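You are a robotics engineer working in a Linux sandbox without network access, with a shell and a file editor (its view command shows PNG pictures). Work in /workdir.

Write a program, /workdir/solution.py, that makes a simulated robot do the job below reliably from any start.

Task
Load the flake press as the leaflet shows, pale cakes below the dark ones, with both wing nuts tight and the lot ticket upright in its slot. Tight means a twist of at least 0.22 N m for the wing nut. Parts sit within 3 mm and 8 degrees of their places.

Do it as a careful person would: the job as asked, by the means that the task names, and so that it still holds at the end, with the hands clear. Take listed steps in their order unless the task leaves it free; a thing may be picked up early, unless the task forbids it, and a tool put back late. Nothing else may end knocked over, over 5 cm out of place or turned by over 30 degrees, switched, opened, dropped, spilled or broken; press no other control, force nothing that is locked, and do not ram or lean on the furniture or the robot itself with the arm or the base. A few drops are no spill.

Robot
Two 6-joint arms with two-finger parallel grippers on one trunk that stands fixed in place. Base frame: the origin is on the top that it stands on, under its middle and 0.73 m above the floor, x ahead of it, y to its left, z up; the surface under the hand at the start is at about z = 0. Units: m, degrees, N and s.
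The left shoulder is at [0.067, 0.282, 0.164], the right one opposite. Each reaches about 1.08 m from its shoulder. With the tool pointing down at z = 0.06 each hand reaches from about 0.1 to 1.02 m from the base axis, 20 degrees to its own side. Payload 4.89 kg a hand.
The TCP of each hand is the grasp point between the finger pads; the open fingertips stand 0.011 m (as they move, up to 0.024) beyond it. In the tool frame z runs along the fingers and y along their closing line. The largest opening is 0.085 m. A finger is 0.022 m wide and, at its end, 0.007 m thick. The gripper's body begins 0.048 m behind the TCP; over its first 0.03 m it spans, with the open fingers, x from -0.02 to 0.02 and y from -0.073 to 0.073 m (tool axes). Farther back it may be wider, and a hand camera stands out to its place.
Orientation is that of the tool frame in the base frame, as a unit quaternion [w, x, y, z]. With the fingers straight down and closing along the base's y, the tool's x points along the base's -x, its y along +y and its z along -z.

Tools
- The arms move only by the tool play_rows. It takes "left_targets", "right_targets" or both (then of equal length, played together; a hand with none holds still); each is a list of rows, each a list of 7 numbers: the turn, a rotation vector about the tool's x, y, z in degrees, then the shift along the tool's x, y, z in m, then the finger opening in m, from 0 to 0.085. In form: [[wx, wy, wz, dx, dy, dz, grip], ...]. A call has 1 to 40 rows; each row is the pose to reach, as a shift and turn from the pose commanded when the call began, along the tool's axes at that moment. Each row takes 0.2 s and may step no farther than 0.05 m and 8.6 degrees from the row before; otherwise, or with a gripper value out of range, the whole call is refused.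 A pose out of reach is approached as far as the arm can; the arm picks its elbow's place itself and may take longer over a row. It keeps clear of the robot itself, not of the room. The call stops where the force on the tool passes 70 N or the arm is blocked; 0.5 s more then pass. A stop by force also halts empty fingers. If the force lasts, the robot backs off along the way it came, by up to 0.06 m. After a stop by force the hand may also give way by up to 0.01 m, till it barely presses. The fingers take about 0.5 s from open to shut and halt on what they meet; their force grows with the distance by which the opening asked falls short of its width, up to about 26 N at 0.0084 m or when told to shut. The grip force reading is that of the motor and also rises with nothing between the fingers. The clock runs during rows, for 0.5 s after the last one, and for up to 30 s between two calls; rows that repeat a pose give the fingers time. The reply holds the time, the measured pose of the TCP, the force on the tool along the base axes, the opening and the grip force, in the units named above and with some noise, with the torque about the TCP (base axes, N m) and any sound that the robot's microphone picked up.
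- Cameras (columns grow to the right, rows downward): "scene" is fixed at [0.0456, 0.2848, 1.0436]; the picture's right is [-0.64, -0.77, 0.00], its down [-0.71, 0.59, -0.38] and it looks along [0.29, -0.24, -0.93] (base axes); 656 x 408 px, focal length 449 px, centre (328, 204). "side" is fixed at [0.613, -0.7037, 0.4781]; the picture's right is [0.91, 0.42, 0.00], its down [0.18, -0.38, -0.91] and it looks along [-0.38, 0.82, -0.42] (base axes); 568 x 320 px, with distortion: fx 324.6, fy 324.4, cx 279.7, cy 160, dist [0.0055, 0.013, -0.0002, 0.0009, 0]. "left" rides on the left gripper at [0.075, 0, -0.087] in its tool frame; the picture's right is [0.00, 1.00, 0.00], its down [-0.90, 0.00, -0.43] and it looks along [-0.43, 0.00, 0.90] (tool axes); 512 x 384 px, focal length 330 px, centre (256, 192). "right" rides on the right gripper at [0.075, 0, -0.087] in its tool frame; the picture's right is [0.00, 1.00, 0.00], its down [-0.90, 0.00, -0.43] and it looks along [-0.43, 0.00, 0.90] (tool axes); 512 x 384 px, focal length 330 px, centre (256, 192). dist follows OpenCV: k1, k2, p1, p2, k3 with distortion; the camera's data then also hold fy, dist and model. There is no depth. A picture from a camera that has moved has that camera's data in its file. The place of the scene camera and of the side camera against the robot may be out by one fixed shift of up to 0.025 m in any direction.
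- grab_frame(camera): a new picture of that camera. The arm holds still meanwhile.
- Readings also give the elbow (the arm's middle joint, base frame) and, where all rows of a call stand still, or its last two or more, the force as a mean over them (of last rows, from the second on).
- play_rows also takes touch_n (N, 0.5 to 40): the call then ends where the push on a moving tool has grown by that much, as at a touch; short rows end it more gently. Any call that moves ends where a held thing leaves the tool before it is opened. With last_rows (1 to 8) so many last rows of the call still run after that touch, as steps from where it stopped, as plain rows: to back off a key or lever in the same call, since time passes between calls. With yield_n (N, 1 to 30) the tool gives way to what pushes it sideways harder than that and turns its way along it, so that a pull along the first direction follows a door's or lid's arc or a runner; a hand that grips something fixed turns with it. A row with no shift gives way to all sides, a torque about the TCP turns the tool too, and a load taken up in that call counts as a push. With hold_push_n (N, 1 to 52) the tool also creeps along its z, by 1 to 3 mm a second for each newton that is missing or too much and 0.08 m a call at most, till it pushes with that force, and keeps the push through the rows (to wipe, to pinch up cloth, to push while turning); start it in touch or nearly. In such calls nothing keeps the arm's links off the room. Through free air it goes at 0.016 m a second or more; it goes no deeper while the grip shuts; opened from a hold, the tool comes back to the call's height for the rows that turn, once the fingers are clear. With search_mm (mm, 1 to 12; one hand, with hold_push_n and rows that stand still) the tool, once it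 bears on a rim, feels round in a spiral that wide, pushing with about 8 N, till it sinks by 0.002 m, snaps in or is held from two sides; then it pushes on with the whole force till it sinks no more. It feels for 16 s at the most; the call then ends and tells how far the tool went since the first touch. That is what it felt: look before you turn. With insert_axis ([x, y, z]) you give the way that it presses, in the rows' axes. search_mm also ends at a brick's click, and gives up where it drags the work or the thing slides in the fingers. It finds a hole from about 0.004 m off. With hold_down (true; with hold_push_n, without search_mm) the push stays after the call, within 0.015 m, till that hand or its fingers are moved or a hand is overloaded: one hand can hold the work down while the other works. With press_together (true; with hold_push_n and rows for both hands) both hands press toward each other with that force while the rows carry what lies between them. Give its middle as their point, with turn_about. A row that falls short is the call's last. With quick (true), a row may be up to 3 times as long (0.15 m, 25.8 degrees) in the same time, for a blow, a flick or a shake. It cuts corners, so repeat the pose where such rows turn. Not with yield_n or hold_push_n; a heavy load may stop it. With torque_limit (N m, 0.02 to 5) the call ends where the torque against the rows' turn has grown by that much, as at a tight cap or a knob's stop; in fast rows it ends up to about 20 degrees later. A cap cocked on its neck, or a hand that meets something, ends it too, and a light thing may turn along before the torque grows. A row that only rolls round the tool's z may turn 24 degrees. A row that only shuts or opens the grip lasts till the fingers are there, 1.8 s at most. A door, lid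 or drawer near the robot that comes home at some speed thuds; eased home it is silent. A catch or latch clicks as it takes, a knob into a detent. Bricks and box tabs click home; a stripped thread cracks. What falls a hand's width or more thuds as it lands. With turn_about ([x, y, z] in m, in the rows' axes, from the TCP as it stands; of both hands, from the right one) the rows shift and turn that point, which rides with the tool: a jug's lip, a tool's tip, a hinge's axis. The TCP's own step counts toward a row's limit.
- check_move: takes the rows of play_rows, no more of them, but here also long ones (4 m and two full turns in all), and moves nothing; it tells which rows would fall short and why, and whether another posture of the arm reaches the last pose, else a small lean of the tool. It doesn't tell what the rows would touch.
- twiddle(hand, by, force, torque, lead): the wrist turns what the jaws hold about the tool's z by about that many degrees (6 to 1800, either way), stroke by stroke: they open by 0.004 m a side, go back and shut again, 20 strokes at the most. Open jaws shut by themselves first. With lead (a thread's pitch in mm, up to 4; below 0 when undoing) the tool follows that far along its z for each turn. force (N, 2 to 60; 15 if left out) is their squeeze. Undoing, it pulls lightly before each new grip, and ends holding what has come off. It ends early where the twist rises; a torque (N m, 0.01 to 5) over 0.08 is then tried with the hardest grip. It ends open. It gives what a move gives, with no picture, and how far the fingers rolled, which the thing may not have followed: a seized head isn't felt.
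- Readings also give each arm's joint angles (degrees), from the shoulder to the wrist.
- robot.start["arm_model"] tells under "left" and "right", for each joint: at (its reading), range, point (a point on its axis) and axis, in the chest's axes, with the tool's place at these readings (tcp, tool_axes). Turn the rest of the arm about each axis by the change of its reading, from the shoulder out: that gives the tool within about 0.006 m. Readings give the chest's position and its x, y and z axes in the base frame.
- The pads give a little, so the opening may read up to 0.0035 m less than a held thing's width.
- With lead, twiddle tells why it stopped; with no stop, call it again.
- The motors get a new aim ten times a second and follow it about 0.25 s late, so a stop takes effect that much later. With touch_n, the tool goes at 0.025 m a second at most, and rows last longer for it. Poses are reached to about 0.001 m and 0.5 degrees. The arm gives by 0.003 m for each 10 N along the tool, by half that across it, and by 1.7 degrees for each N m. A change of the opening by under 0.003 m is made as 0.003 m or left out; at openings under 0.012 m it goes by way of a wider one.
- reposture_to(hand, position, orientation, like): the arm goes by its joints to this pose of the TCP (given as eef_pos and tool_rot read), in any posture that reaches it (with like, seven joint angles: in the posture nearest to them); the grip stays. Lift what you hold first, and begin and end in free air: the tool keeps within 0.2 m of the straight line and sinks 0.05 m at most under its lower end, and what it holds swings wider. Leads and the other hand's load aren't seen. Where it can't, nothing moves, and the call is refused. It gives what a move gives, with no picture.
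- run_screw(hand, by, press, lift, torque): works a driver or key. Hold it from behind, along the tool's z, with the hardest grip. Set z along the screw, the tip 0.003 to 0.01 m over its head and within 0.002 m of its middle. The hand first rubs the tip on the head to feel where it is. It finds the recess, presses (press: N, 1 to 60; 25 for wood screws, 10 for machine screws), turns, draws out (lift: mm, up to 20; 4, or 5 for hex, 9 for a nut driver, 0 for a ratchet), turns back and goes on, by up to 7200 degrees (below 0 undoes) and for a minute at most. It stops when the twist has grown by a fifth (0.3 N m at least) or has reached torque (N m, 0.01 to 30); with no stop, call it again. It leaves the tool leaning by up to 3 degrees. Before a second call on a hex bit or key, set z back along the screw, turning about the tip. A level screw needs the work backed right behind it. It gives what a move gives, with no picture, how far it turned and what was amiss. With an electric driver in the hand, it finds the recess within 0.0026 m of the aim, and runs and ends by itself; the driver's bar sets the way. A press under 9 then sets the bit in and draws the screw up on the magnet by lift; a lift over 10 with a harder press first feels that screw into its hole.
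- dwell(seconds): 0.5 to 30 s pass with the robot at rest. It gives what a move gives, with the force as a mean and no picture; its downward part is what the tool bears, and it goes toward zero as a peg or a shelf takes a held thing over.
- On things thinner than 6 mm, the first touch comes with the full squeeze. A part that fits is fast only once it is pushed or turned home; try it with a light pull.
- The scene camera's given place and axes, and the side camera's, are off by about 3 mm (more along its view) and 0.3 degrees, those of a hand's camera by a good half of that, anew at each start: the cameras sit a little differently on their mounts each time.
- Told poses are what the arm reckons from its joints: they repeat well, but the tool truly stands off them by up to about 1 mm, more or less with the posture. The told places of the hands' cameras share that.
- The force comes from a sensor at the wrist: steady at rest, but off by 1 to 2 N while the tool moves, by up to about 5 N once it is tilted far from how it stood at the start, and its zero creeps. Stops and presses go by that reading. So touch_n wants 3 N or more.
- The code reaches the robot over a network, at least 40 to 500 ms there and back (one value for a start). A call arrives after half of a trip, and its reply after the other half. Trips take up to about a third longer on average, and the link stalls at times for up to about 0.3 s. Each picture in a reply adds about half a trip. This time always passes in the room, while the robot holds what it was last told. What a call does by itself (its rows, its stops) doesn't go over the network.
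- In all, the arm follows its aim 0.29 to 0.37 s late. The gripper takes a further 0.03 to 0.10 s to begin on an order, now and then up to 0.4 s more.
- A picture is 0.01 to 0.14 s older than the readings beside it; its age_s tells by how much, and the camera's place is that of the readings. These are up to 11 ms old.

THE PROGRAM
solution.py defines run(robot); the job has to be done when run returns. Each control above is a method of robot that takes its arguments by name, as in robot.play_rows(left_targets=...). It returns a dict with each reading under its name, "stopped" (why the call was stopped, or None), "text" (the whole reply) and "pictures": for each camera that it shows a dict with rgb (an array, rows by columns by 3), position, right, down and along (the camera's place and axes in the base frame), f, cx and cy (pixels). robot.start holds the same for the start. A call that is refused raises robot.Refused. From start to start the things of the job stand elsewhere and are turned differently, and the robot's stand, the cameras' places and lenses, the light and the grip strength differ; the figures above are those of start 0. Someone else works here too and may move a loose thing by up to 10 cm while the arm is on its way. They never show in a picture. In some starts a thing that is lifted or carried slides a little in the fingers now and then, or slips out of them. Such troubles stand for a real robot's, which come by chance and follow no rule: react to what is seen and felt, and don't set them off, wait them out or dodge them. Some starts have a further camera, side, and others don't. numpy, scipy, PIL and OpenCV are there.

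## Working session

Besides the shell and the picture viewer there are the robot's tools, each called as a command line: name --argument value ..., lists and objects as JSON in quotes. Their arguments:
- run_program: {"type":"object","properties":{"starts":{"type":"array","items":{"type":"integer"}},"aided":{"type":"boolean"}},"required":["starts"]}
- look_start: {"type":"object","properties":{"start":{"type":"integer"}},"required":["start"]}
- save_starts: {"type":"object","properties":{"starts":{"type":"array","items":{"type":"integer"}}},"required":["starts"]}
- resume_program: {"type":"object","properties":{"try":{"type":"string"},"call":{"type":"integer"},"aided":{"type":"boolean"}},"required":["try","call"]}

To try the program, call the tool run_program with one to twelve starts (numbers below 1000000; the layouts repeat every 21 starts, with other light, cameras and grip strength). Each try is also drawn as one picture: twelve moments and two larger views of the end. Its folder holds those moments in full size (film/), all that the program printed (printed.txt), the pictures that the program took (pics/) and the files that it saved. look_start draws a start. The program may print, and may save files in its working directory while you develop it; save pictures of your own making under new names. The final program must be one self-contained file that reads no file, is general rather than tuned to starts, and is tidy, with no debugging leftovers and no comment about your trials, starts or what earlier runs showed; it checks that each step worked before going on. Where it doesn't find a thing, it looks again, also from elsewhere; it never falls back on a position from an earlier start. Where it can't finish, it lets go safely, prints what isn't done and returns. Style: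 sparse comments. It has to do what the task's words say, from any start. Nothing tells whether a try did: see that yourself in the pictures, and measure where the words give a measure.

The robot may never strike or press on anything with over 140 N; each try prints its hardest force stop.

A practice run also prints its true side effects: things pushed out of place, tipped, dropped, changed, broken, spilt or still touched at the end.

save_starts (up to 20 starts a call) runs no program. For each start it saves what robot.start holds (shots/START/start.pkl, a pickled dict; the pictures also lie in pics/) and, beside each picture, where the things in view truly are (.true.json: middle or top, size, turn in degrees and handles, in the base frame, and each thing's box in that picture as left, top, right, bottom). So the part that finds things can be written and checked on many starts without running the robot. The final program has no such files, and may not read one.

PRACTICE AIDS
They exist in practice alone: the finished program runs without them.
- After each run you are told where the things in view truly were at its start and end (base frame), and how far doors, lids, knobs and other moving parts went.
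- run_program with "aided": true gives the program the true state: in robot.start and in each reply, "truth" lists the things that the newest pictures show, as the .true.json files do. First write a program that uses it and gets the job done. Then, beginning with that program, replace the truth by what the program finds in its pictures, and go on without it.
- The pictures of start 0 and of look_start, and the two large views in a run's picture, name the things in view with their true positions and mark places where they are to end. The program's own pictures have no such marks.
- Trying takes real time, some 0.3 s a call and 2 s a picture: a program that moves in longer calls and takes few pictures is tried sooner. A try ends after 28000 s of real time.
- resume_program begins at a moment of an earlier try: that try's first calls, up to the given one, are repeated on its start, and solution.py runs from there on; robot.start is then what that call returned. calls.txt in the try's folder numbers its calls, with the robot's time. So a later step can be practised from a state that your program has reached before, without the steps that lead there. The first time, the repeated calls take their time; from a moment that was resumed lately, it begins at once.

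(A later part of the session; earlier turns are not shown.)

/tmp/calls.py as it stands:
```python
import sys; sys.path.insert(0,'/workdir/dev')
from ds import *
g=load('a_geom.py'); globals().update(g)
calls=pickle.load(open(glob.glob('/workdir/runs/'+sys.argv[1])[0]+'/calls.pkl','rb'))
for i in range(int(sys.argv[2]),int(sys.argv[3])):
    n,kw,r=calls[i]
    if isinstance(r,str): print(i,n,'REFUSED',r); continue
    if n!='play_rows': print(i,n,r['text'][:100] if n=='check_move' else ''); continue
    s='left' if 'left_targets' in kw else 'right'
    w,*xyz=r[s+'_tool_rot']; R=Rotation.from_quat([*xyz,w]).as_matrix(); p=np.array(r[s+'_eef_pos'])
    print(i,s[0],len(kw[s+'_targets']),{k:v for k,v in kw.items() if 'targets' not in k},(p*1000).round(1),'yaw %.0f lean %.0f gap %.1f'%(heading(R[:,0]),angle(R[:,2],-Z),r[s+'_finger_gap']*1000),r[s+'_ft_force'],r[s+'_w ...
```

```bash
cd /workdir/dev && cat a_geom.py b_hand.py
```

```text
"""Load the flake press: cakes, plates, followers, yoke, springs, wing nuts and the lot ticket."""
import contextlib
import itertools
from collections import namedtuple
from functools import lru_cache

import cv2
import numpy as np
from numpy.linalg import inv, norm
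from scipy.spatial import ConvexHull
from scipy.spatial.transform import Rotation

MM = 0.001
X, Y, Z = np.eye(3)


class Setback(Exception):
    """A step didn't work; the job goes on after a fresh look."""


# ---------------------------------------------------------------- poses

def pose(p=(0, 0, 0), R=np.eye(3)):
    T = np.eye(4)
    T[:3, :3], T[:3, 3] = R, p
    return T


def shift(x=0, y=0, z=0):
    return pose((x, y, z))


def turn(axis, degrees):
    return pose(R=Rotation.from_rotvec(np.radians(degrees) * axis).as_matrix())


def twist(v):
    return pose(v[:3], Rotation.from_rotvec(v[3:]).as_matrix())


def untwist(T):
    return np.concatenate([T[:3, 3], Rotation.from_matrix(T[:3, :3]).as_rotvec()])


def carry(T, points):
    return np.asarray(points) @ T[:3, :3].T + T[:3, 3]


def unit(v):
    return v / max(norm(v), 1e-12)


def angle(a, b):
    return np.degrees(np.arccos(np.clip(unit(a) @ unit(b), -1, 1)))


def heading(v):
    return np.degrees(np.arctan2(v[1], v[0]))


def wrap(degrees):
    return (degrees + 180) % 360 - 180


def swing(a, b):
    return unit(np.cross(a, b)) * angle(a, b)


def apart(A, B):
    return norm(A[:3, 3] - B[:3, 3])


def turned(A, B):
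    return np.degrees(np.arccos(np.clip((np.trace(A[:3, :3].T @ B[:3, :3]) - 1) / 2, -1, 1)))


DOWN = turn(Y, 180)


def pointing(p, yaw, pitch=0):
    return pose(p) @ turn(Z, yaw) @ DOWN @ turn(Y, pitch)


def segment_distance(points, a, b):
    t = np.clip((points - a) @ (b - a) / ((b - a) @ (b - a)), 0, 1)
    return norm(points - a - t[:, None] * (b - a), axis=1).min()


# ---------------------------------------------------------------- shapes, drawn in mm

def box(xs, ys, zs):
    return np.array(list(itertools.product(xs, ys, zs)), float)


def brick(x, y, z):
    return box((-x / 2, x / 2), (-y / 2, y / 2), (-z / 2, z / 2))


def circle(radius, z, x=0):
    a = np.linspace(0, 2 * np.pi, 24, endpoint=False)
    return np.column_stack([x + radius * np.cos(a), radius * np.sin(a), np.full(24, z)])


def cylinder(radius, z0, z1, x=0):
    return np.vstack([circle(radius, z0, x), circle(radius, z1, x)])


class Shape:
    """A union of convex solids, with the outlines of its holes as (polygon, face normal)."""

    def __init__(self, solids, holes=(), step=2.0):
        self.solids = [s * MM for s in solids]
        self.corners = np.vstack(self.solids)
        self.size = np.ptp(self.corners, axis=0)
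        self.faces, edges, skin = [], [], []
        for solid in self.solids:
            hull = ConvexHull(solid)
            self.faces.append(np.unique(hull.equations.round(6), axis=0))
            for i, corners in enumerate(hull.simplices):
                a, b, c = solid[corners]
                count = int(max(norm(b - a), norm(c - a)) / (3 * MM)) + 2
                u, v = np.mgrid[0:1:count * 1j, 0:1:count * 1j].reshape(2, -1, 1)
                skin.append((a + u * (b - a) + v * (c - a))[(u + v <= 1.001)[:, 0]])
                for k, j in enumerate(hull.neighbors[i]):
                    n, m = hull.equations[i, :3], hull.equations[j, :3]
                    if i < j and n @ m < 0.9999:
                        edges.append((*solid[np.delete(corners, k)], n, m))
        for outline, normal in holes:
            edges += [(a * MM, b * MM, normal, normal) for a, b in zip(outline, np.roll(outline, 1, axis=0))]
        skin = np.vstack(skin)
        self.skin = skin[np.unique((skin / (3 * MM)).round(), axis=0, return_index=True)[1]]
        samples = []
        for a, b, n, m in edges:
            count = max(1, round(norm(b - a) / (step * MM)))
            samples += [(a + (b - a) * (k + 0.5) / count, unit(b - a), n, m) for k in range(count)]
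        self.points, self.tangents, self.left, self.right = np.array(samples).transpose(1, 0, 2)
        fold = (self.left * self.right).sum(1)
        self.crisp = (fold < 0.8) | (fold > 0.99999)

    def hides(self, points, eye):
        hidden = np.zeros(len(points), bool)
        for faces in self.faces:
            depth = points @ faces[:, :3].T + faces[:, 3] + 0.15 * MM
            rate = (eye - points) @ faces[:, :3].T
            with np.errstate(divide='ignore', invalid='ignore'):
                t = -depth / rate
            hidden |= np.where(rate < 0, t, 0).max(1).clip(0) < np.where(rate >= 0, t, 1).min(1).clip(None, 1)
        return hidden


BED_TOP, GUIDE_TOP, STUD_TOP, SLOT_TOP, BOARD_TOP = 18, 63, 131, 30, 11
POCKET_X, STUD_X, SLOT_Y = 36.2, 89.2, -37.6


def press_solids():
    solids = [box((-104.2, 104.2), (-44.6, 44.6), (0, BED_TOP)),
              box((-18.7, 18.7), (SLOT_Y - 5.3, SLOT_Y + 5.3), (BED_TOP, SLOT_TOP))]
    section = ((27.3, BED_TOP), (29.8, BED_TOP), (29.8, GUIDE_TOP), (29.4, GUIDE_TOP), (27.3, GUIDE_TOP - 6))
    wall = np.array([(across, along, z) for across, z in section for along in (15, 29.8)])
    for end in (-1, 1):
        solids.append(np.vstack([cylinder(4, BED_TOP, STUD_TOP - 2, end * STUD_X), circle(3, STUD_TOP, end * STUD_X)]))
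        for sx, sy, order in itertools.product((-1, 1), (-1, 1), ([0, 1, 2], [1, 0, 2])):
            solids.append(wall[:, order] * (sx, sy, 1) + (end * POCKET_X, 0, 0))
    return solids


def nut_solids():
    outline = ((8, 2.7), (17.2, 7.7), (20, 16.3), (17.1, 21), (11.1, 20.2), (7.6, 10))
    wing = np.array([(x, y, z - 10.5) for x, z in outline for y in (-1.9, 1.9)])
    return [cylinder(9, -10.5, -0.5), wing, wing * (-1, 1, 1)]


CAKE = Shape([brick(50, 50, 16)])
SHAPES = {
    'pale cake': CAKE,
    'dark cake': CAKE,
    'parting plate': Shape([np.vstack([box((-25, 25), (-25, 25), [2.5]), brick(34, 34, 5)])]),  # only its top shows
    'follower block': Shape([brick(50, 50, 28)]),
    'yoke bar': Shape([brick(208, 28, 12)],
                      [(circle(4.9, 6 * s, STUD_X * end), Z * s) for s in (-1, 1) for end in (-1, 1)], step=3),
    'die spring': Shape([cylinder(9, -13, 13)], [(circle(5.4, 13 * s), Z * s) for s in (-1, 1)]),
    'wing nut': Shape(nut_solids(), [(circle(4, -0.5), Z), (circle(4, -10.5), -Z)], step=1.5),
    'lot ticket': Shape([brick(30, 4, 50)]),
}
PRESS = Shape(press_solids(), [(box((-16.5, 16.5), (SLOT_Y - 3.2, SLOT_Y + 3.2), [SLOT_TOP])[[0, 1, 3, 2]], Z)], step=4)


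# ---------------------------------------------------------------- the arms

OPEN = 0.085
CAMERA = shift(0.075, 0, -0.087) @ turn(Y, -25.5) @ turn(Z, 90)


def fingertip(gap):
    return np.sqrt(0.0575 ** 2 - (gap / 2 - 0.0055) ** 2) - 0.033


@lru_cache(None)
def hand_boxes(gap_mm):
    """The gripper in its tool frame as boxes (low corner, high corner); the pads come first."""
    h, tip = gap_mm / 2, fingertip(gap_mm * MM) / MM
    wide = 63 + 0.26 * h
    finger = [(11, h, h + 7.5, tip - 38, tip), (8, h + 7, h + 13.5, tip - 40, tip - 6),
              (14.5, h - 1, h + 33, tip - 60, tip - 39), (19, h / 2, (h + 33 + wide) / 2 + 4, tip - 78, tip - 60)]
    boxes = [((-w, min(s * a, s * b), z0), (w, max(s * a, s * b), z1)) for w, a, b, z0, z1 in finger for s in (-1, 1)]
    boxes += [((-20, -wide, -100), (20, wide, tip - 78)), ((-38, -38, -200), (38, 38, -100)),
              ((-56, -18, -122), (-35, 18, -84)), ((37, -8, -128), (70, 8, -103)),
              ((62, -16, -119), (70, 16, -90)), ((70, -16, -119), (101, 16, -81))]
    return np.array(boxes) * MM


def hand_corners(gap):
    boxes = hand_boxes(round(gap / MM))
    picks = np.array(list(itertools.product((0, 1), repeat=3)))
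    return boxes[:, picks, np.arange(3)]


def box_distance(points, boxes):
    beyond = np.abs(points[:, None] - boxes.mean(1)) - np.ptp(boxes, axis=1) / 2
    return (norm(beyond.clip(0), axis=2) + beyond.max(2).clip(None, 0)).min(1)


class Hand:
    def __init__(self, robot, side):
        self.robot, self.side = robot, side
        self.sign = 1 if side == 'left' else -1
        self.shoulder = np.add(robot.start['arm_model'][side]['point'][0], robot.start['chest position'])
        self.home = pointing((0.45, 0.45 * self.sign, 0.36), 0)
        self.mount, self.calibrated, self.cast = np.eye(4), False, None
        self.load = self.width = self.taken_at = None
        self.read(robot.start)
        self.aim = self.T
        self.grip = min(self.gap, OPEN)

    def read(self, reply):
        w, *xyz = reply[self.side + '_tool_rot']
        self.T = pose(reply[self.side + '_eef_pos'], Rotation.from_quat([*xyz, w]).as_matrix())
        self.gap = reply[self.side + '_finger_gap']
        self.force = np.array(reply[self.side + '_ft_force'])  # dev
        self.torque = np.array(reply[self.side + '_wrist_torque'])
        self.reply = reply

    def posture(self, T):
        """For a tool pose: the room left to the robot's own body, the wrist's roll, and the wrist's links."""
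        wrist = carry(T, -0.242 * Z)
        away = wrist - self.shoulder
        if norm(away[:2]) < 0.15:
            return -1, 0, None
        bearing = np.arctan2(away[1], away[0]) + self.sign * np.arcsin(0.1337 / norm(away[:2]))
        out = np.array([np.cos(bearing), np.sin(bearing), 0])
        across = np.cross(Z, out)
        link = unit(np.cross(T[:3, 2], across))
        knuckle = wrist - 0.0997 * link
        u, h = (knuckle - self.shoulder) @ out, knuckle[2] - self.shoulder[2]
        cosine = (u * u + h * h - 0.4265 ** 2 - 0.392 ** 2) / (2 * 0.4265 * 0.392)
        if not -0.928 < cosine < 0.97 or abs(T[:3, 2] @ across) > 0.94:
            return -1, 0, None
        bend = np.arccos(cosine)
        lift = np.arctan2(u, h) - np.arctan2(0.392 * np.sin(bend), 0.4265 + 0.392 * cosine)
        roll = np.degrees(np.arctan2(-T[:3, 1] @ link, -T[:3, 0] @ link))
        if abs(roll) > 173 or np.degrees(lift + bend + np.arctan2(link[2], link @ out)) > 265:
            return -1, roll, None
        joint = self.shoulder - self.sign * 0.138 * across
        elbow = joint + 0.4265 * (np.sin(lift) * out + np.cos(lift) * Z)
        rim = carry(T, [(0, s * y, z) for s in (-1, 1) for y, z in ((0.045, 0.01), (0.065, -0.04), (0.065, -0.09))]
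                    + [(0.085, 0, -0.095), (-0.05, 0, -0.1)])
        axis = carry(T, np.linspace(-0.06, -0.242, 5)[:, None] * Z)
        reach = np.vstack([np.linspace(joint, elbow, 6), np.linspace(elbow + self.sign * 0.13 * across, knuckle, 6)])
        room = min(segment_distance(rim, self.shoulder * (1, 1, 0), self.shoulder) - 0.11,
                   segment_distance(rim, self.shoulder, joint) - 0.1,
                   segment_distance(rim, joint, elbow) - 0.1,
                   segment_distance(axis, self.shoulder, joint) - 0.135,
                   segment_distance(axis, joint, elbow) - 0.135,
                   segment_distance(reach[:7], 0 * Z, Z) - 0.155,
                   segment_distance(np.vstack([reach, axis]), 0 * Z, Z) - 0.12,
                   segment_distance(rim, 0 * Z, 0.08 * Z) - 0.1,
                   segment_distance(rim, 0 * Z, Z) - 0.07)
        return room, roll, ((carry(T, -0.19 * Z), wrist), (wrist, knuckle), (knuckle, reach[-3]))

    def room(self, T, obstacles, gap=None, load=None):
        """How far the arm, the hand and what it holds stay from all else, less the margins."""
        room, _, links = self.posture(T)
        if room < 0:
            return room
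        gap = self.gap if gap is None else gap
        points, margins = obstacles.points, obstacles.margins
        corners = carry(T, hand_corners(gap)).reshape(-1, 3)
        room = min(0.02, (corners[:, 2] - obstacles.floor(corners)).min() - 0.8 * MM)
        for a, b in links:
            room = min(room, min(a[2], b[2]) - 0.075)
            tall = points[points[:, 2] > min(a[2], b[2]) - 0.095][::3]
            if len(tall):
                room = min(room, segment_distance(tall, a, b) - 0.075)
        local = carry(inv(T), points)
        near = (np.abs(local - (0.022, 0, -0.088)) < (0.1, 0.095, 0.133)).all(1)
        if room > 0 and near.any():
            room = min(room, (box_distance(local[near], hand_boxes(round(gap / MM))) - margins[near]).min())
        if room > 0 and load is not None:
            half = load.shape.size / 2
            local = carry(inv(load.T), local)
            near = (np.abs(local) < half + 0.03).all(1)
            if near.any():
                room = min(room, (box_distance(local[near], np.array([[-half, half]])) - margins[near]).min())
        return room

    def line(self, A, B, fractions):
        """Poses from A to B, rolling the way that the wrist allows."""
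        leans = [swing(-Z, T[:3, 2]) for T in (A, B)]
        yaws = [heading((turn(-lean, 1) @ T)[:3, 1]) - 90 for lean, T in zip(leans, (A, B))]
        change = wrap(yaws[1] - yaws[0])
        if abs(self.posture(B)[1] - self.posture(A)[1] - change) > 180:
            change -= np.copysign(360, change)
        return [pose(A[:3, 3] + t * (B - A)[:3, 3]) @ turn(leans[0] + t * (leans[1] - leans[0]), 1)
                @ pointing((0, 0, 0), yaws[0] + t * change) for t in fractions]

    def leg(self, A, B, stride=0.045, degrees=8.0, ease=False):
        probes = self.line(A, B, np.linspace(0, 1, 5))
        count = max(apart(A, B) / stride, 4 * max(map(turned, probes, probes[1:])) / degrees, 1)
        t = np.linspace(0, 1, int(np.ceil(count * (1.5 if ease else 1))) + 1)[1:]
        return self.line(A, B, t * t * (3 - 2 * t) if ease else t)

    def rows(self, poses):
        rows, last = [], np.zeros(3)
        for T in poses:
            step = untwist(inv(self.aim) @ T)
            spin = np.degrees(step[3:])
            last = min(spin, spin - 360 * unit(spin), key=lambda v: norm(v - last))
            rows.append([*last.tolist(), *step[:3].tolist(), float(self.grip)])
        return {self.side + '_targets': rows}

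    def play(self, poses, **options):
        """Run through these poses; False if a touch or a limit ended the move."""
        while poses:
            count = next((i for i, T in enumerate(poses[:40]) if i and turned(self.aim, T) > 165), 40)
            batch, poses = poses[:count], poses[count:]
            self.read(self.robot.play_rows(**self.rows(batch), **options))
            ended = self.reply['stopped'] or 'out of reach' in self.reply['text']
            trust = 1 if ended or 'hold_push_n' in options or 'yield_n' in options else 0 if poses else 0.25
            self.aim = batch[-1] @ twist(trust * untwist(inv(batch[-1]) @ self.T))
            if ended:
                return False
            if poses and trust:
                poses = self.leg(self.aim, poses[0]) + poses[1:]
        return True

    def move(self, T, stride=0.045, **options):
        return self.play(self.leg(self.aim, T, stride, ease=not options) + [T], **options)

    def set_grip(self, opening):
        self.grip = float(np.clip(opening, 0, OPEN))
        self.play([self.aim] * 2)

    @property
    def lost_load(self):
        return self.load is not None and abs(self.gap - self.width) > min(0.004, self.width / 2)

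    def release(self, spare):
        self.load = None
        self.set_grip(max(self.grip, self.gap + spare))

    def roll(self, degrees, depth=0, pace=20, **options):
        count = int(np.ceil(abs(degrees) / pace))
        poses = [self.aim @ turn(Z, degrees * t) @ shift(z=depth * t) for t in np.linspace(0, 1, count + 1)[1:]]
        self.read(self.robot.play_rows(**self.rows(poses + poses[-1:] * 2), **options))
        self.aim = self.T if self.reply['stopped'] else poses[-1]
        return not self.reply['stopped']

    @property
    def roll_left(self):
        return self.posture(self.aim)[1] + 168

    def take_new_hold(self, back):
        """Open wider than a nut's wings, roll back if the wrist has room for it, and shut again."""
        self.set_grip(0.05)
        if self.roll_left + back < 336:
            self.roll(-back)
        self.set_grip(0)

    def route(self, goal, obstacles, then=()):
        """Waypoints to the goal that keep clear of the bench and that the robot can follow."""
        def raised(T, outward):
            p = T[:3, 3] + outward * unit((T[:3, 3] - self.shoulder) * (1, 1, 0))
            return pose((p[0], p[1], max(p[2], 0.19)), T[:3, :3])

        if min(self.posture(T)[0] for T in (goal, *then)) < 0:
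            return None
        hub = pointing((0.38, 0.12 * self.sign, 0.27), 0)
        ways = [[]] + [[raised(self.aim, a), raised(goal, b)] for a, b in itertools.product((0, 0.06), repeat=2)]
        ways += [[raised(self.aim, a), hub, raised(goal, a)] for a in (0, 0.06, 0.12)]
        first = self.room(self.T, obstacles, load=self.load)
        refusals = 0
        for way in ways:
            stops = [self.aim] + [T for T in way if min(apart(T, self.aim), apart(T, goal)) > MM] + [goal]
            path = [T for A, B in zip(stops, stops[1:]) for T in self.leg(A, B, 0.02, 10)]
            rolls = [self.posture(T)[1] for T in path]
            if np.abs(np.diff(rolls)).max(initial=0) > 90:
                continue
            wanted = [min(0.015, 0.3 * apart(T, goal), min(first, 0) + 0.3 * apart(T, self.T)) for T in path]
            if any(self.room(T, obstacles, load=self.load) < least for T, least in zip(path, wanted)):
                continue
            checks = [T for A, B in zip(stops, stops[1:]) for T in self.leg(A, B, 0.12, 40)] + list(then)
            if 'every row is in reach' in self.robot.check_move(**self.rows(checks[:40]))['text']:
                return stops
            refusals += 1
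            if refusals == 3:
                break
        return None

    def follow(self, stops):
        path = [T for A, B in zip(stops, stops[1:]) for T in self.leg(A, B, ease=self.load is not None)]
        return self.play(path + [stops[-1]] * 2)

    def go(self, goal, obstacles, then=()):
        stops = self.route(goal, obstacles, then)
        return stops is not None and self.follow(stops)

    def look(self):
        return View(self.robot.grab_frame(camera=self.side)['pictures'][self.side], self)
```

```bash
cd /workdir/dev && cat d_plan.py; ls /workdir/runs | tail -20; cat /tmp/lg; cat /tmp/t35.py
```

```text
# ---------------------------------------------------------------- planning

STACK = ('pale cake', 'parting plate', 'dark cake', 'follower block', 'yoke bar', 'die spring', 'wing nut')
ON_STUD = ('die spring', 'wing nut')
DEPTHS = {  # how far below a part's middle the fingertips go, best first, in mm
    'pale cake': (5, 3, 1, -1, -3), 'dark cake': (6, 4, 2, 0, -2), 'parting plate': (5, 3.5, 2, 1.4),
    'follower block': (7, 3, -1, -4, -7), 'yoke bar': (4, 2.5, 1), 'die spring': (7, 4, 0, -4),
    'wing nut': (9, 8, 7, 6, 5, 4), 'lot ticket': (-15,),
}
LOWEST_TIPS = {'pale cake': 25, 'lot ticket': GUIDE_TOP + 1.5}  # any lower, and the fingers would come down on the guides
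AS_IT_LAY = 200  # the cost of setting a part down without standing it up
Grasp = namedtuple('Grasp', 'cost T width opening')
Plan = namedtuple('Plan', 'cost goal end')


class Obstacles:
    def __init__(self, groups, boards):
        self.points = np.vstack([points for points, _ in groups])
        self.margins = np.concatenate([np.full(len(points), margin) for points, margin in groups])
        self.boards = boards

    def floor(self, points):
        over = [(np.abs(carry(inv(T), points)[:, :2]) < BOARD_HALF + 0.003).all(1) for T in self.boards]
        return BOARD_TOP * MM * np.any([np.zeros(len(points)), *over], axis=0)


def seat(kind, end):
    """Where a part belongs, in the press's frame."""
    height = SHAPES[kind].size[2] / 2 + BED_TOP * MM
    if kind == 'lot ticket':
        return shift(0, SLOT_Y * MM, height)
    x = 0 if kind == 'yoke bar' else STUD_X if kind in ON_STUD else POCKET_X
    return shift(end * x * MM, 0, height + sum(SHAPES[k].size[2] for k in STACK[:STACK.index(kind)]))


def stances(kind):
    """The turns of a part that leave it standing as it should."""
    step = 15 if kind in ON_STUD else 180 if kind in ('yoke bar', 'lot ticket') else 90
    flips = (0,) if kind in ('wing nut', 'lot ticket') else (0, 180)
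    return [turn(Z, yaw) @ turn(X, flip) for flip in flips for yaw in range(0, 360, step)]


def closing_lines(part):
    x, y, z = part.T[:3, :3].T
    if part.kind in ON_STUD and not part.upright:
        lines = [unit(np.cross(z, Z))] + [z] * (part.kind == 'die spring')
    elif part.kind == 'die spring':
        lines = [np.cos(a) * x + np.sin(a) * y for a in np.radians(np.arange(0, 180, 15))]
    else:
        lines = [y] if part.kind == 'lot ticket' and part.upright else [x, y, z]
    return [s * c for c in lines for s in (1, -1) if abs(c[2]) < 0.5]


def grasps(hand, part, obstacles, failed):
    """All the ways in which this hand can take the part where it lies, best first; those like a failed one come late."""
    found = []
    corners = carry(part.T, part.shape.corners)
    for closing in closing_lines(part):
        width = np.ptp(corners @ closing)
        if width > 0.07:
            continue
        up = part.T[:3, 2] if part.upright else unit(Z - closing * closing[2])
        centre, depths = part.T[:3, 3], np.array(DEPTHS[part.kind]) * MM
        if not part.upright and part.kind == 'wing nut' and width > 0.03:  # by its wing tips
            centre = carry(part.T, 0.0058 * Z) - 0.015 * abs(part.T[2, 0]) * Z
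        if not part.upright:
            deepest = min(((centre - corners) @ up).max() - 0.9 * MM, 0.009)
            depths = deepest - (np.array([0, 0.5]) if deepest < 0.004 else np.arange(5)) * MM
        pointed = part.kind in ON_STUD or part.kind == 'lot ticket' and width > 0.01
        square = pose(centre, np.column_stack([np.cross(closing, -up), closing, -up]))
        if part.kind == 'yoke bar':
            square = square @ shift(x=0.018)  # brings one of its holes under the camera
        for pitch in (0, 5, -5, 12, -12, 20, -20, 27, -27, 34, -34, 41, -41, 48, -48):
            aimed = square @ turn(Y, pitch)
            lean = angle(aimed[:3, 2], -Z)
            if lean > 52 or abs(pitch) > 20 and part.kind == 'yoke bar':
                continue
            from_behind = part.kind == 'wing nut' and angle(aimed[:3, 2], part.T[:3, 2]) < 45
            aside = pointed * (0.01 if from_behind else 0.008) * min(1, abs(pitch) / 30)  # the pads' lower corners grip
            for (i, depth), spare in itertools.product(enumerate(depths), (0.016, 0.008)):
                bite = (depth - (0.011 - aside) * abs(np.sin(np.radians(pitch)))) / np.cos(np.radians(pitch))
                T = aimed @ shift(x=aside * np.sign(pitch), z=bite - fingertip(width))
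                if hand.posture(T)[0] < 0:
                    break
                if hand.room(T, obstacles, width) < 0:
                    continue
                room = min(hand.room(T @ shift(z=-back), obstacles, width + spare) for back in (0.045, 0.025, 0.01, 0))
                if room > 0:
                    cost = 0.3 * lean + abs(pitch) + 4 * i + 6 * (spare < 0.01) + 4 * max(0, 2 - room / MM)
                    cost += 60 * sum(turned(T, other) < 20 for other in failed)
                    found.append(Grasp(cost + 0.01 * abs(hand.posture(T)[1]), T, width, width + spare))
                    break
    return sorted(found, key=lambda grasp: grasp.cost)


def fitting(hand, load, width, press, ends, obstacles, bound=np.inf):
    """The best way to bring a part, held like this, to its seat."""
    best = None
    kind = load.kind
    if kind == 'wing nut' and width > 0.03:
        return None
    limit = 3 if kind == 'wing nut' else 6 if kind in STACK[:3] else 21
    for end, stance in itertools.product(ends, stances(kind)):
        goal = press @ seat(kind, end) @ stance
        tips = carry(goal @ inv(load.T), hand_corners(width)[:2])[..., 2].min()
        goal = shift(z=max(0, LOWEST_TIPS.get(kind, 0) * MM - tips)) @ goal
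        T = goal @ inv(load.T)
        lean = angle(T[:3, 2], -Z)
        if lean > limit or kind not in ON_STUD and abs(T[:3, 1] @ press[:3, 1]) < 0.9:
            continue
        roll = hand.posture(T)[1]
        cost = lean + (0.05 * abs(roll - 150) if kind == 'wing nut' else 0.02 * abs(roll)) + 0.5 * max(0, abs(roll) - 160)
        if cost < bound:
            room = min(hand.room(shift(z=up) @ T, obstacles, width + spare_in_press(kind))
                       for up in (0, 0.015, 0.03, hover_height(goal, kind)))
            cost += 4 * max(0, 3 - room / MM)
            if room > 0 and cost < bound:
                best, bound = Plan(cost, goal, end), cost
    return best


def spare_in_press(kind):
    return 0 if kind == 'lot ticket' else 0.008


def hover_height(goal, kind):
    return STUD_TOP * MM + 0.018 - Part(kind, goal).foot


class Ground:
    """The bare stretches of the mat and of the boards."""

    def __init__(self, bare, obstacles):
        bare = bare.astype(np.uint8)
        for T in obstacles.boards:
            bare[within(T, BOARD_HALF + 0.004) & ~within(T, BOARD_HALF - 0.004)] = 0
        bare[self.cells(obstacles.points)] = 0
        self.clear = cv2.distanceTransform(bare, cv2.DIST_L2, 5) * CELL
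        self.obstacles = obstacles

    @staticmethod
    def cells(points):
        return tuple(((points[:, :2] - CHART[0, 0]) / CELL).round().astype(int).clip(0, np.array(CHART.shape[:2]) - 1).T)

    def spots(self, hand, part):
        """Roomy places near the part, where this hand can reach straight down."""
        places = CHART[::3, ::3].reshape(-1, 2)
        clear = self.clear[::3, ::3].ravel()
        worth = np.minimum(clear, 0.06 + 0.03 * (part.kind == 'yoke bar')) - 0.1 * norm(places - part.T[:2, 3], axis=1)
        spots = []
        for i in np.argsort(-worth):
            if clear[i] < np.sort(part.shape.size)[1] / 2 + 0.012 or any(norm(places[i] - p[:2]) < 0.04 for p in spots):
                continue
            spot = np.append(places[i], self.obstacles.floor(np.append(places[i], 0)[None]))
            if part.upright and not part.held and norm(places[i] - part.T[:2, 3]) < 0.03:
                continue
            if all(hand.room(pointing(spot + 0.026 * Z, yaw), self.obstacles, 0.06) > 0.003 for yaw in (-90, -45, 0, 45, 90)):
                spots.append(spot)
                if len(spots) == 8:
                    break
        return spots


def stagings(hand, load, width, was_up, spots, ground, bound=np.inf):
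    """Ways to set a held part down, best first: upright, or so that it tips upright, or else as it lay."""
    tips_back = {'wing nut': 44, 'die spring': 12}.get(load.kind, 0)
    x, _, z = load.T[:3, :3].T
    others = {'wing nut': [], 'lot ticket': [(100, x, 0), (100, -x, 0)]}.get(load.kind, [(0, -z, tips_back)])
    ways = []
    for price, up, slack in [(0, z, tips_back), *others, (AS_IT_LAY, was_up, 0)]:
        ideal = wrap(180 - np.degrees(np.arctan2(up[0], up[2])))
        for pitch in {np.clip(ideal, -limit, limit) for limit in (50, 56, 62, 68)}:
            if abs(up[1]) < 0.3 and abs(ideal - pitch) <= slack:
                ways += [(price + abs(ideal - pitch) + 0.2 * abs(pitch) + rank + 0.01 * abs(yaw), spot, yaw, pitch)
                         for rank, spot in enumerate(spots) for yaw in range(-180, 180, 30)]
    for cost, spot, yaw, pitch in sorted(ways, key=lambda way: way[0]):
        if cost >= bound:
            break
        R = pose(R=(pointing((0, 0, 0), yaw, pitch) @ load.T)[:3, :3])
        part = load.at(pose(spot - load.at(R).foot * Z) @ R)
        drop = max(0, spot[2] + 1.2 * MM - carry(part.T @ inv(load.T), hand_corners(width)[:2])[..., 2].min())
        T = shift(z=drop) @ part.T @ inv(load.T)
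        if drop < 0.005 and abs(hand.posture(T)[1]) < 160 and ground.clear[ground.cells(part.skin)].min() > 0.008 and all(
                hand.room(A, ground.obstacles, width + 0.012) > 0 for A in (T, T @ shift(z=-0.045), shift(z=0.03) @ T)):
            yield Plan(cost, T @ load.T, None)


def drags(hand, part, ground):
    """Ways to draw a part to more room with the shut fingertips on its top, best first: (from, to)."""
    obstacles, skin = ground.obstacles, part.skin
    top = np.append(part.T[:2, 3], skin[norm(skin[:, :2] - part.T[:2, 3], axis=1) < 0.012, 2].max())

    def worth(step):
        reach = np.mean([hand.posture(pointing(top * (1, 1, 0) + step + 0.026 * Z, yaw))[0] > 0 for yaw in (-90, 0, 90)])
        return min(ground.clear[ground.cells(skin + step)].min(), 0.035) + 0.03 * reach - 0.1 * norm(step)

    def leeway(step):
        return np.array([min(part.distance(obstacles.points - step), 0.004), min((skin[:, 2] - obstacles.floor(skin + step)).min(), 0)])

    steps = [length * turn(Z, way)[:3, 0] for length in (0.02, 0.04, 0.06, 0.08) for way in range(0, 360, 15)]
    for step in sorted(steps, key=worth, reverse=True):
        if all((leeway(t * step) > leeway(0 * step) - MM).all() for t in np.linspace(0.1, 1, 7)):
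            for pitch, yaw in itertools.product((0, 12, -12, 24, -24), range(-90, 271, 30)):
                T = pointing(top, yaw, pitch) @ shift(x=0.009 * np.sign(pitch), z=-fingertip(0))
                if all(hand.room(pose(p) @ T, obstacles, 0) > 0.002 for p in (0 * step, step / 2, step, 0.03 * Z, step + 0.03 * Z)):
                    yield T, pose(step) @ T
                    break


def best_grasp(part, options, finish):
    """Of these grasps, the one that goes best with what is to follow, with the cost of both."""
    best, bound = None, np.inf
    for grasp in options:
        plan = grasp.cost < bound and finish(part.at(inv(grasp.T) @ part.T), grasp, bound - grasp.cost)
        if plan:
            bound = grasp.cost + plan.cost
            best = grasp._replace(cost=bound)
    return best
032_start216
033_start128
033_start129
033_start136
033_start137
034_start137
035_start129
036_start231
036_start232
036_start236
036_start237
036_start239
036_start240
037_start233
037_start234
037_start235
037_start238
037_start241
037_start242
037_start243
#!/bin/bash
# lg run from to
awk -v a=$2 -v b=$3 '{n=substr($1,2)+0; if (n>=a && n<=b) print}' /workdir/runs/$1/log.txt | cut -c1-${4:-190}
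exec(open('/tmp/t20.py').read().split("if __name__")[0])
import cv2
ims=[]
for run in sys.argv[1:]:
    L=list(ds.looks(g,run,lambda l:l['tag']=='locate_press' and len(l['seated'])==13))[-3:]
    for l,v in L:
        p=Part('lot ticket',l['press']@seat('lot ticket',0)); c=v.project(p.T[:3,3]).astype(int)
        ims.append(cv2.resize(np.pad(v.raw,((60,60),(60,60),(0,0)))[c[1]+15:c[1]+105,c[0]+15:c[0]+105,::-1],None,fx=2.9,fy=2.9,interpolation=cv2.INTER_CUBIC))
ds.sheet(ims)
```

```bash
cd /workdir/runs; for r in 036_* 037_*; do echo "== $r"; grep -n -A14 "== lot ticket lot ticket" $r/log.txt | grep -E "lowered|again|search|seated\?|hold|drag" | tail -6 | cut -c1-200; done; cat /workdir/dev/c_see.py | sed -n 1,240p
```

```text
== 036_start231
219-[837]   lowered 0.4026 5.704 [1.3, -0.6, 1.0] [-0.3, 0.1]
221-[849]   seated? lot ticket 0 [0.0, 0.5, 0.3] 0.5763 0.7673
== 036_start232
182-[737]   lowered 0.1048 5.307 [0.3, 0.2, -0.1] [0.0, -0.0]
184-[749]   seated? lot ticket 0 [0.2, -0.4, 0.8] 0.6224 0.722
== 036_start236
208-[846]   lowered 0.4041 5.603 [0.2, -1.0, 0.3] [-0.3, -0.0]
210-[858]   seated? lot ticket 0 [0.1, 0.1, 0.5] 0.6739 0.7636
== 036_start237
210-[819]   lowered -0.7976 6.306 [-0.1, -0.2, -0.2] [0.1, 0.5]
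212-[831]   seated? lot ticket 0 [-0.2, 0.1, 0.6] 0.3961 0.7488
== 036_start239
226-[843]   seated? lot ticket 0 [-0.1, 0.9, -6.3] 3.78 0
236-[863]   hold [-0.0, -0.1, -0.0] [0.8, 0.0, 1.5] (1.703 1.703) 4.15
246-[889]   lowered 0.2005 6.102 [-0.1, 0.1, 2.0] [-0.1, -0.1]
248-[901]   seated? lot ticket 0 [-0.6, -0.0, 0.1] 0.2481 0.8239
== 036_start240
219-[856]   lowered 0.1038 6.006 [1.1, -1.0, 0.1] [-0.0, 0.2]
221-[868]   seated? lot ticket 0 [-0.3, 0.2, -0.1] 0.2165 0.5458
== 037_start233
186-[761]   lowered 0.805 5.908 [0.2, 0.6, 0.6] [0.1, 0.4]
188-[773]   seated? lot ticket 0 [1.7, 0.6, 1.4] 6.478 0.5902
== 037_start234
185-[721]   lowered 0.1998 5.801 [0.1, 0.3, 0.5] [0.3, 0.1]
187-[733]   seated? lot ticket 0 [-3.0, 1.8, 4.9] 8.782 0.7209
190-[757]   seated? lot ticket 0 [-2.9, 2.1, 4.5] 8.288 0.6597
196-[766]   drag left <[284.3, 19.8, 99.1] yaw -150.0 tilt 180.0> <[326.8, 62.3, 99.1] yaw -150.0 tilt 180.0>
197-[772]   dragged <[327.3, 61.5, 74.3] yaw -150.0 tilt 179.6> [0.0, 0.3, -0.3]
== 037_start235
225-[916]   lowered -0.3999 5.705 [0.8, 0.2, 0.0] [-0.2, 0.9]
227-[928]   seated? lot ticket 0 [0.3, -0.5, 0.9] 0.5918 0.6197
== 037_start238
199-[762]   lowered -0.09793 5.707 [0.5, -0.2, 0.8] [0.4, 0.2]
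201-[774]   seated? lot ticket 0 [0.1, -0.4, 0.2] 0.3896 0.7143
== 037_start241
193-[768]   lowered 0.2057 5.907 [0.2, 0.1, 0.1] [0.2, -0.4]
195-[780]   seated? lot ticket 0 [0.6, -0.2, 0.1] 1.793 0.6484
== 037_start242
188-[729]   lowered -0.0008353 6.105 [-0.3, -0.1, 0.0] [-0.1, 0.1]
190-[741]   seated? lot ticket 0 [0.5, -0.3, -0.4] 0.9508 0.5885
== 037_start243
182-[730]   lowered 0.005841 5.907 [-0.2, -0.5, 0.7] [0.4, -0.2]
184-[742]   seated? lot ticket 0 [0.2, -0.5, 0.4] 0.9409 0.5287


# ---------------------------------------------------------------- seeing

COLOURS = {'pale cake': 'yellow', 'wing nut': 'yellow', 'lot ticket': 'yellow', 'dark cake': 'brown', 'yoke bar': 'red',
           'die spring': 'blue', 'parting plate': 'white', 'follower block': 'white', 'press': 'steel'}
MAT_CHROMA = np.array([-0.2, -0.12])


def ramp(x, zero, one):
    return np.clip((x - zero) / (one - zero), 0, 1)


class Part:
    def __init__(self, kind, T, held=False):
        self.kind, self.T, self.held = kind, T, held
        self.shape = PRESS if kind == 'press' else SHAPES[kind]
        self.colour = COLOURS[kind]
        self.score, self.measured = 0, False

    @property
    def upright(self):
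        return self.T[2, 2] > 0.85

    @property
    def solids(self):
        return [carry(self.T, solid) for solid in self.shape.solids]

    @property
    def skin(self):
        return carry(self.T, self.shape.skin)

    @property
    def foot(self):
        return carry(self.T, self.shape.corners)[:, 2].min()

    def at(self, T):
        return Part(self.kind, T, self.held)

    def distance(self, points):
        half = self.shape.size / 2
        return box_distance(carry(inv(self.T), points), np.array([[-half, half]])).min()


class View:
    def __init__(self, picture, hand):
        self.hand = hand
        self.told = pose(picture['position'], np.column_stack([picture[k] for k in ('right', 'down', 'along')]))
        self.f, self.centre = picture['f'], np.array([picture['cx'], picture['cy']]) - 0.5
        self.rgb = cv2.GaussianBlur(picture['rgb'].astype(np.float32), (0, 0), 0.7)
        light = np.log(self.rgb + 4)
        self.chroma, self.light = light[..., [0, 2]] - light[..., [1]], light[..., 1]
        self.maps = {}
        self.blind = self.cover(carry(hand.T, hand_corners(hand.gap)[:8]), 7)
        if hand.load:
            self.blind |= self.cover(hand.load.at(hand.T @ hand.load.T).solids, 10)
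        if hand.cast is None:
            u, v = self.chroma[self.blind == 0].T
            green = (u < -0.08) & (v < 0.04) & (v > -0.3)
            hand.cast = np.array([np.median(u[green]), np.median(v[green])]) - MAT_CHROMA

    @property
    def T(self):
        return self.told @ self.hand.mount

    def project(self, points):
        local = carry(inv(self.T), points)
        return self.f * local[..., :2] / np.maximum(local[..., 2:], 0.01) + self.centre

    def point(self, pixel, z):
        ray = self.T[:3, :3] @ np.append((pixel - self.centre) / self.f, 1)
        return self.T[:3, 3] + ray * (z - self.T[2, 3]) / ray[2]

    def cover(self, solids, grow):
        mask = np.zeros(self.light.shape, np.uint8)
        for solid in solids:
            cv2.fillConvexPoly(mask, cv2.convexHull(self.project(solid).round().astype(np.int32)), 1)
        return (cv2.erode if grow < 0 else cv2.dilate)(mask, np.ones((2 * abs(grow) + 1,) * 2, np.uint8))

    def sees(self, pixels, held=False):
        size = np.array(self.blind.shape[::-1])
        inside = ((pixels > 1) & (pixels < size - 2)).all(-1)
        col, row = np.moveaxis(pixels.clip(0, size - 1).round().astype(int), -1, 0)
        return inside if held else inside & (self.blind[row, col] == 0)

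    def tint(self, colour):
        """How well each pixel matches a colour, from 0 to 1."""
        if colour not in self.maps:
            u, v = np.moveaxis(self.chroma - self.hand.cast, -1, 0)
            grey = ramp(np.hypot(u - 0.005, 0.75 * (v + 0.02)), 0.16, 0.08)
            glint = ramp(v + 2.5 * u, 0, -0.1) * ramp(v - 0.22 * ramp(self.light, 5.15, 5.4), -0.27, -0.37)
            self.maps[colour] = {
                'mat': lambda: ramp(u, -0.06, -0.14) * ramp(v, 0.06, -0.02),
                'wood': lambda: ramp(np.hypot(u - 0.16, 0.7 * (v + 0.29)), 0.12, 0.05),
                'yellow': lambda: np.maximum(ramp(v, -0.36, -0.56) * ramp(v + 1.6 * u, 0.08, -0.08), glint),
                'brown': lambda: ramp(u, 0.18, 0.29) * ramp(v + 1.6 * u, -0.08, 0.08) * ramp(v + 0.42 * u, 0.04, -0.04),
                'red': lambda: ramp(u, 0.18, 0.42) * ramp(v + 0.48 * u, -0.04, 0.06),
                'blue': lambda: ramp(v, 0.05, 0.3),
                'white': lambda: grey * ramp(self.light, 4.3, 4.7),
                'steel': lambda: grey * ramp(self.light, 5.2, 4.8),
            }[colour]().astype(np.float32)
        return self.maps[colour]


def sample(image, pixels):
    pixels = pixels.astype(np.float32)
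    return cv2.remap(image, pixels[..., 0], pixels[..., 1], cv2.INTER_LINEAR, borderMode=cv2.BORDER_REPLICATE)


def in_sight(part, points, view, others):
    """Which of these points of a part nothing hides from the camera."""
    world = carry(part.T, points)
    seen = view.sees(view.project(world), part.held)
    if part.kind == 'lot ticket' and part.upright:
        seen &= (points[:, 2] > -0.012) | part.held  # its foot may be in a slot
    for body in (part, *others):
        if seen.any() and (body is part or near_ray(body, part, view)):
            back = inv(body.T)
            seen[seen] = ~body.shape.hides(carry(back, world[seen]), carry(back, view.T[:3, 3]))
    return seen


def near_ray(body, part, view):
    reach = (norm(body.shape.size) + norm(part.shape.size)) / 2
    return segment_distance(body.T[None, :3, 3], part.T[:3, 3], view.T[:3, 3]) < reach


def contour(part, view, others, creases=False):
    """The part's visible edges: world points, pixels, outward normals, and which of them are on the outline."""
    shape = part.shape
    rays = carry(inv(part.T), view.T[:3, 3]) - shape.points
    left, right = (shape.left * rays).sum(1) > 0, (shape.right * rays).sum(1) > 0
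    picks = np.flatnonzero((left != right) | (left & shape.crisp & creases))
    picks = picks[in_sight(part, shape.points[picks], view, others)]
    world = carry(part.T, shape.points[picks])
    pixels, ahead, outside = view.project(carry(part.T, shape.points[picks] + MM * np.array(
        [np.zeros((len(picks), 3)), shape.tangents[picks], (shape.left + shape.right)[picks]])))
    normals = (ahead - pixels)[:, ::-1] * (1, -1)
    lengths = norm(normals, axis=1)
    normals *= (np.where((normals * (outside - pixels)).sum(1) < 0, -1, 1) / (lengths + 1e-9))[:, None]
    return world, pixels, normals, (left != right)[picks], lengths * norm(world - view.T[:3, 3], axis=1) / (view.f * MM)


def edge_offsets(part, view, pixels, normals, rim, reach):
    """How far along each normal the picture's edge lies, and how clear it is."""
    step = max(0.5, reach / 8)
    ticks = np.arange(-round(reach / step) - 4, round(reach / step) + 5) * step
    lines = pixels[:, None] + ticks[:, None] * normals[:, None]
    tint = sample(view.tint(part.colour), lines)
    total = np.cumsum(tint, axis=1)
    drop = (total[:, 3:-5] - total[:, :-8] - total[:, 7:-1] + total[:, 4:-4]) / 3
    strength = drop.clip(0)
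    if reach < FINE:
        rgb = sample(view.rgb, lines)
        slope = norm(rgb[:, 5:-3] - rgb[:, 3:-5], axis=2) / (rgb.mean((1, 2))[:, None] + 30)
        strength = slope * np.where(rim[:, None], 0.15 + strength, 0.4)
    strength = strength * view.sees(lines[:, 4:-4] + 2 * normals[:, None], part.held)
    ticks = ticks[4:-4]
    best = (strength * (1 - 0.4 * (ticks / reach) ** 2)).argmax(1).clip(1, len(ticks) - 2)
    before, peak, after = np.take_along_axis(slope if reach < FINE else strength, best[:, None] + (-1, 0, 1), 1).T
    nudge = (0.5 * (before - after) / np.minimum(before - 2 * peak + after, -1e-4)).clip(-1, 1)
    clarity = np.take_along_axis(strength, best[:, None], 1)[:, 0]
    return ticks[best] + nudge * step, ramp(clarity, 0.01, 0.12) if reach < FINE else ramp(clarity, 0.15, 0.7)


FINE = 3.5
MOUNT_SPREAD = (2.0, 2.0, 2.5, 0.2, 0.2, 0.2)


def fit(part, views, spread, reaches, others=(), frame=None, calibrate=None):
    """Pull a part's edges onto the pictures; spread is the doubt of its pose along and about the frame's axes (mm, degrees)."""
    scale = np.array(([MM] * 3 + [np.pi / 180] * 3) * 2)
    stiffness = 1 / (np.array((*spread, *MOUNT_SPREAD)) * scale) ** 2
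    if calibrate is None:
        stiffness[6:] *= 1e12
    frame = pose(part.T[:3, 3]) if frame is None else frame
    start, moved = inv(frame) @ part.T, np.zeros(12)
    for reach in reaches:
        rows, offsets, weights = [np.zeros((0, 12))], [[]], [[]]
        for view in views:
            world, pixels, normals, rim, length = contour(part, view, others, reach < FINE)
            if len(world) < 4:
                continue
            offset, clarity = edge_offsets(part, view, pixels, normals, rim, reach)
            local = carry(inv(view.T), world)
            pull = np.column_stack([normals, -(normals * local[:, :2]).sum(1) / local[:, 2]]) * view.f / local[:, 2:]
            along, lever = pull @ view.T[:3, :3].T @ frame[:3, :3], carry(inv(frame), world) - moved[:3]
            rows.append(np.hstack([along, np.cross(lever, along), -pull, -np.cross(local, pull)]))
            offsets.append(offset)
            weights.append(clarity * length.clip(0, 1))
        J, offsets, weights = np.vstack(rows), np.concatenate(offsets), np.concatenate(weights)
        if calibrate is not None:
            moved[6:] = untwist(calibrate.mount)
        noise, step = max(0.6, 0.3 * reach), np.zeros(12)
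        for width in (3 * noise, 1.5 * noise, noise):
            w = 0.25 * weights / noise ** 2 / (1 + ((offsets - J @ step) / width) ** 2)
            step = np.linalg.solve(J.T @ (J * w[:, None]) + np.diag(stiffness), J.T @ (w * offsets) - stiffness * moved)
        moved += step
        part = part.at(frame @ twist(moved[:6]) @ start)
        if calibrate is not None:
            calibrate.mount = twist(moved[6:])
    part.score = match(part, views, others)
    return part


def edge_share(part, view, others=(), least=4):
    """What share of a part's visible edges the picture bears out; all of them if too few can be seen to tell."""
    _, pixels, normals, rim, length = contour(part, view, others, creases=True)
    if length.clip(0, 1).sum() < least:
        return 1
    offset, clarity = edge_offsets(part, view, pixels, normals, rim, 3)
    return np.average(clarity * ramp(np.abs(offset), 2, 1), weights=length.clip(0, 1))


def match(part, views, others=()):
    """How well the pictures show this part here: its colour within its outline, less that just outside."""
    scores, weights = [0], [0.05]
    for view in views:
        _, pixels, normals, _, length = contour(part, view, others)
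        if len(pixels) < 6:
            continue
        skin = part.shape.skin[::max(1, len(part.shape.skin) // 400)]
        inner = view.project(carry(part.T, skin[in_sight(part, skin, view, others)]))
        outer = pixels + 2.5 * normals
        own = view.cover(part.solids, 0)
        free = view.sees(outer, part.held) & (sample(own, outer[None])[0] == 0)
        if len(inner) and free.any():
            tint = view.tint(part.colour)
            lining = np.average(sample(tint, (pixels - (3 if part.shape is CAKE else 1.5) * normals)[None])[0], weights=length)
            inside = (sample(tint, inner[None]).mean() + lining) / 2
            scores.append(inside - np.average(sample(tint, outer[None, free])[0], weights=length[free]))
            weights.append(len(inner) / len(skin))
    return np.average(scores, weights=weights)
```

```bash
cd /workdir/runs; python3 /tmp/calls.py 037_start234 716 726 | cut -c1-330; echo; python3 /tmp/calls.py 037_start233 757 765 | cut -c1-330; /tmp/lg 037_start234 700 735; ls 037_start234 037_start234/film; sed -n 715,730p 037_start234/calls.txt | cut -c1-250
```

```text
716 r 15 {} [287.2  18.5 213.8] yaw 157 lean 0 gap 4.0 [0.3, -0.2, 0.0] [0.06, 0.01, -0.03] 
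717 grab_frame 
718 r 3 {} [287.2  18.5 213.7] yaw 157 lean 0 gap 4.0 [0.0, 0.1, -0.3] [0.03, -0.03, -0.02] 
719 r 32 {'touch_n': 5} [287.4  18.8  92.3] yaw 157 lean 0 gap 4.0 [-0.2, -0.8, 0.3] [-0.02, 0.04, 0.0] 
720 r 5 {'touch_n': 3} [287.4  18.7  89.1] yaw 157 lean 0 gap 4.0 [0.1, 0.3, 0.5] [0.0, 0.02, -0.01] 
721 r 3 {} [287.3  19.4  89.2] yaw 157 lean 0 gap 4.0 [-0.4, -1.8, 0.5] [-0.12, 0.02, 0.0] 
722 r 2 {} [287.3  19.4  89.2] yaw 157 lean 0 gap 12.1 [0.2, 0.0, 0.3] [0.06, 0.02, -0.02] 
723 r 9 {} [288.   18.8 185.4] yaw 157 lean 0 gap 12.1 [-0.7, 0.1, -0.6] [0.01, -0.1, -0.06] 
724 check_move every row is in reach
725 r 8 {} [271.8 -15.5 189.8] yaw 110 lean 0 gap 12.1 [0.1, 0.6, 0.1] [-0.05, 0.03, -0.02] 

757 grab_frame 
758 r 3 {} [355.4 -54.7 214. ] yaw -149 lean 0 gap 4.0 [-0.1, -0.1, -1.0] [0.03, -0.02, -0.01] 
759 r 32 {'touch_n': 5} [355.3 -53.9  92.3] yaw -149 lean 0 gap 4.0 [-0.2, 0.3, 0.6] [0.13, 0.06, 0.02] 
760 r 5 {'touch_n': 3} [355.1 -53.7  89.7] yaw -149 lean 0 gap 4.0 [0.2, 0.6, 0.6] [0.18, 0.01, 0.0] 
761 r 3 {} [355.1 -54.   89.7] yaw -149 lean 0 gap 4.0 [0.8, 2.2, -0.1] [0.23, -0.04, 0.0] 
762 r 2 {} [354.8 -55.2  89.6] yaw -149 lean 0 gap 12.0 [-0.1, -0.6, -0.2] [0.1, 0.0, 0.01] 
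763 r 9 {} [355.6 -54.9 184.8] yaw -149 lean 0 gap 12.0 [0.4, -0.6, -0.5] [0.1, 0.06, -0.02] 
764 check_move every row is in reach
[708]   inspect 3 <[313.5, -334.1, 36.0] yaw -0.2 tilt 0.0> 0.7415
[708]   top [0.0, -0.0, 1.0]
[708]   grasp 8.844 <[313.5, -334.1, 75.4] yaw 179.8 tilt 180.0> 0.004
[712]   pre-grasp [0.1, -0.4, 0.0] 0.07636 0.8148
[714]   gripped 0.004 26.1 [0.1, -0.4, 0.3]
[715] == lot ticket lot ticket
[718]   press check 0.5972
[721]   lowered 0.1998 5.801 [0.1, 0.3, 0.5] [0.3, 0.1]
[733] press right 3 <[271.9, -15.8, 0.0] yaw 156.6 tilt 0.0> 0.7095 [0.9, 0.2, -2.2, -0.2, -0.1, -0.1]
[733]   seated? lot ticket 0 [-3.0, 1.8, 4.9] 8.782 0.7209
[733] !! Setback: the lot ticket does not show in its place.
037_start234:
calls.pkl
calls.txt
film
film.png
log.txt
looks.pkl
pics
printed.txt
solution.py

037_start234/film:
00_0s.png
01_75s.png
02_110s.png
03_173s.png
04_251s.png
05_398s.png
06_553s.png
07_804s.png
08_942s.png
09_1164s.png
10_1362s.png
11_1631s.png
715 1423.9 s play_rows
716 1424.4 s check_move
717 1428.4 s play_rows
718 1428.8 s grab_frame
719 1430.7 s play_rows
720 1438.1 s play_rows
721 1440.2 s play_rows
722 1441.8 s play_rows
723 1443.5 s play_rows
724 1446.3 s play_rows
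725 1446.8 s check_move
726 1449.4 s play_rows
727 1449.8 s grab_frame
728 1450.4 s check_move
729 1454.4 s play_rows
730 1455.0 s grab_frame
```

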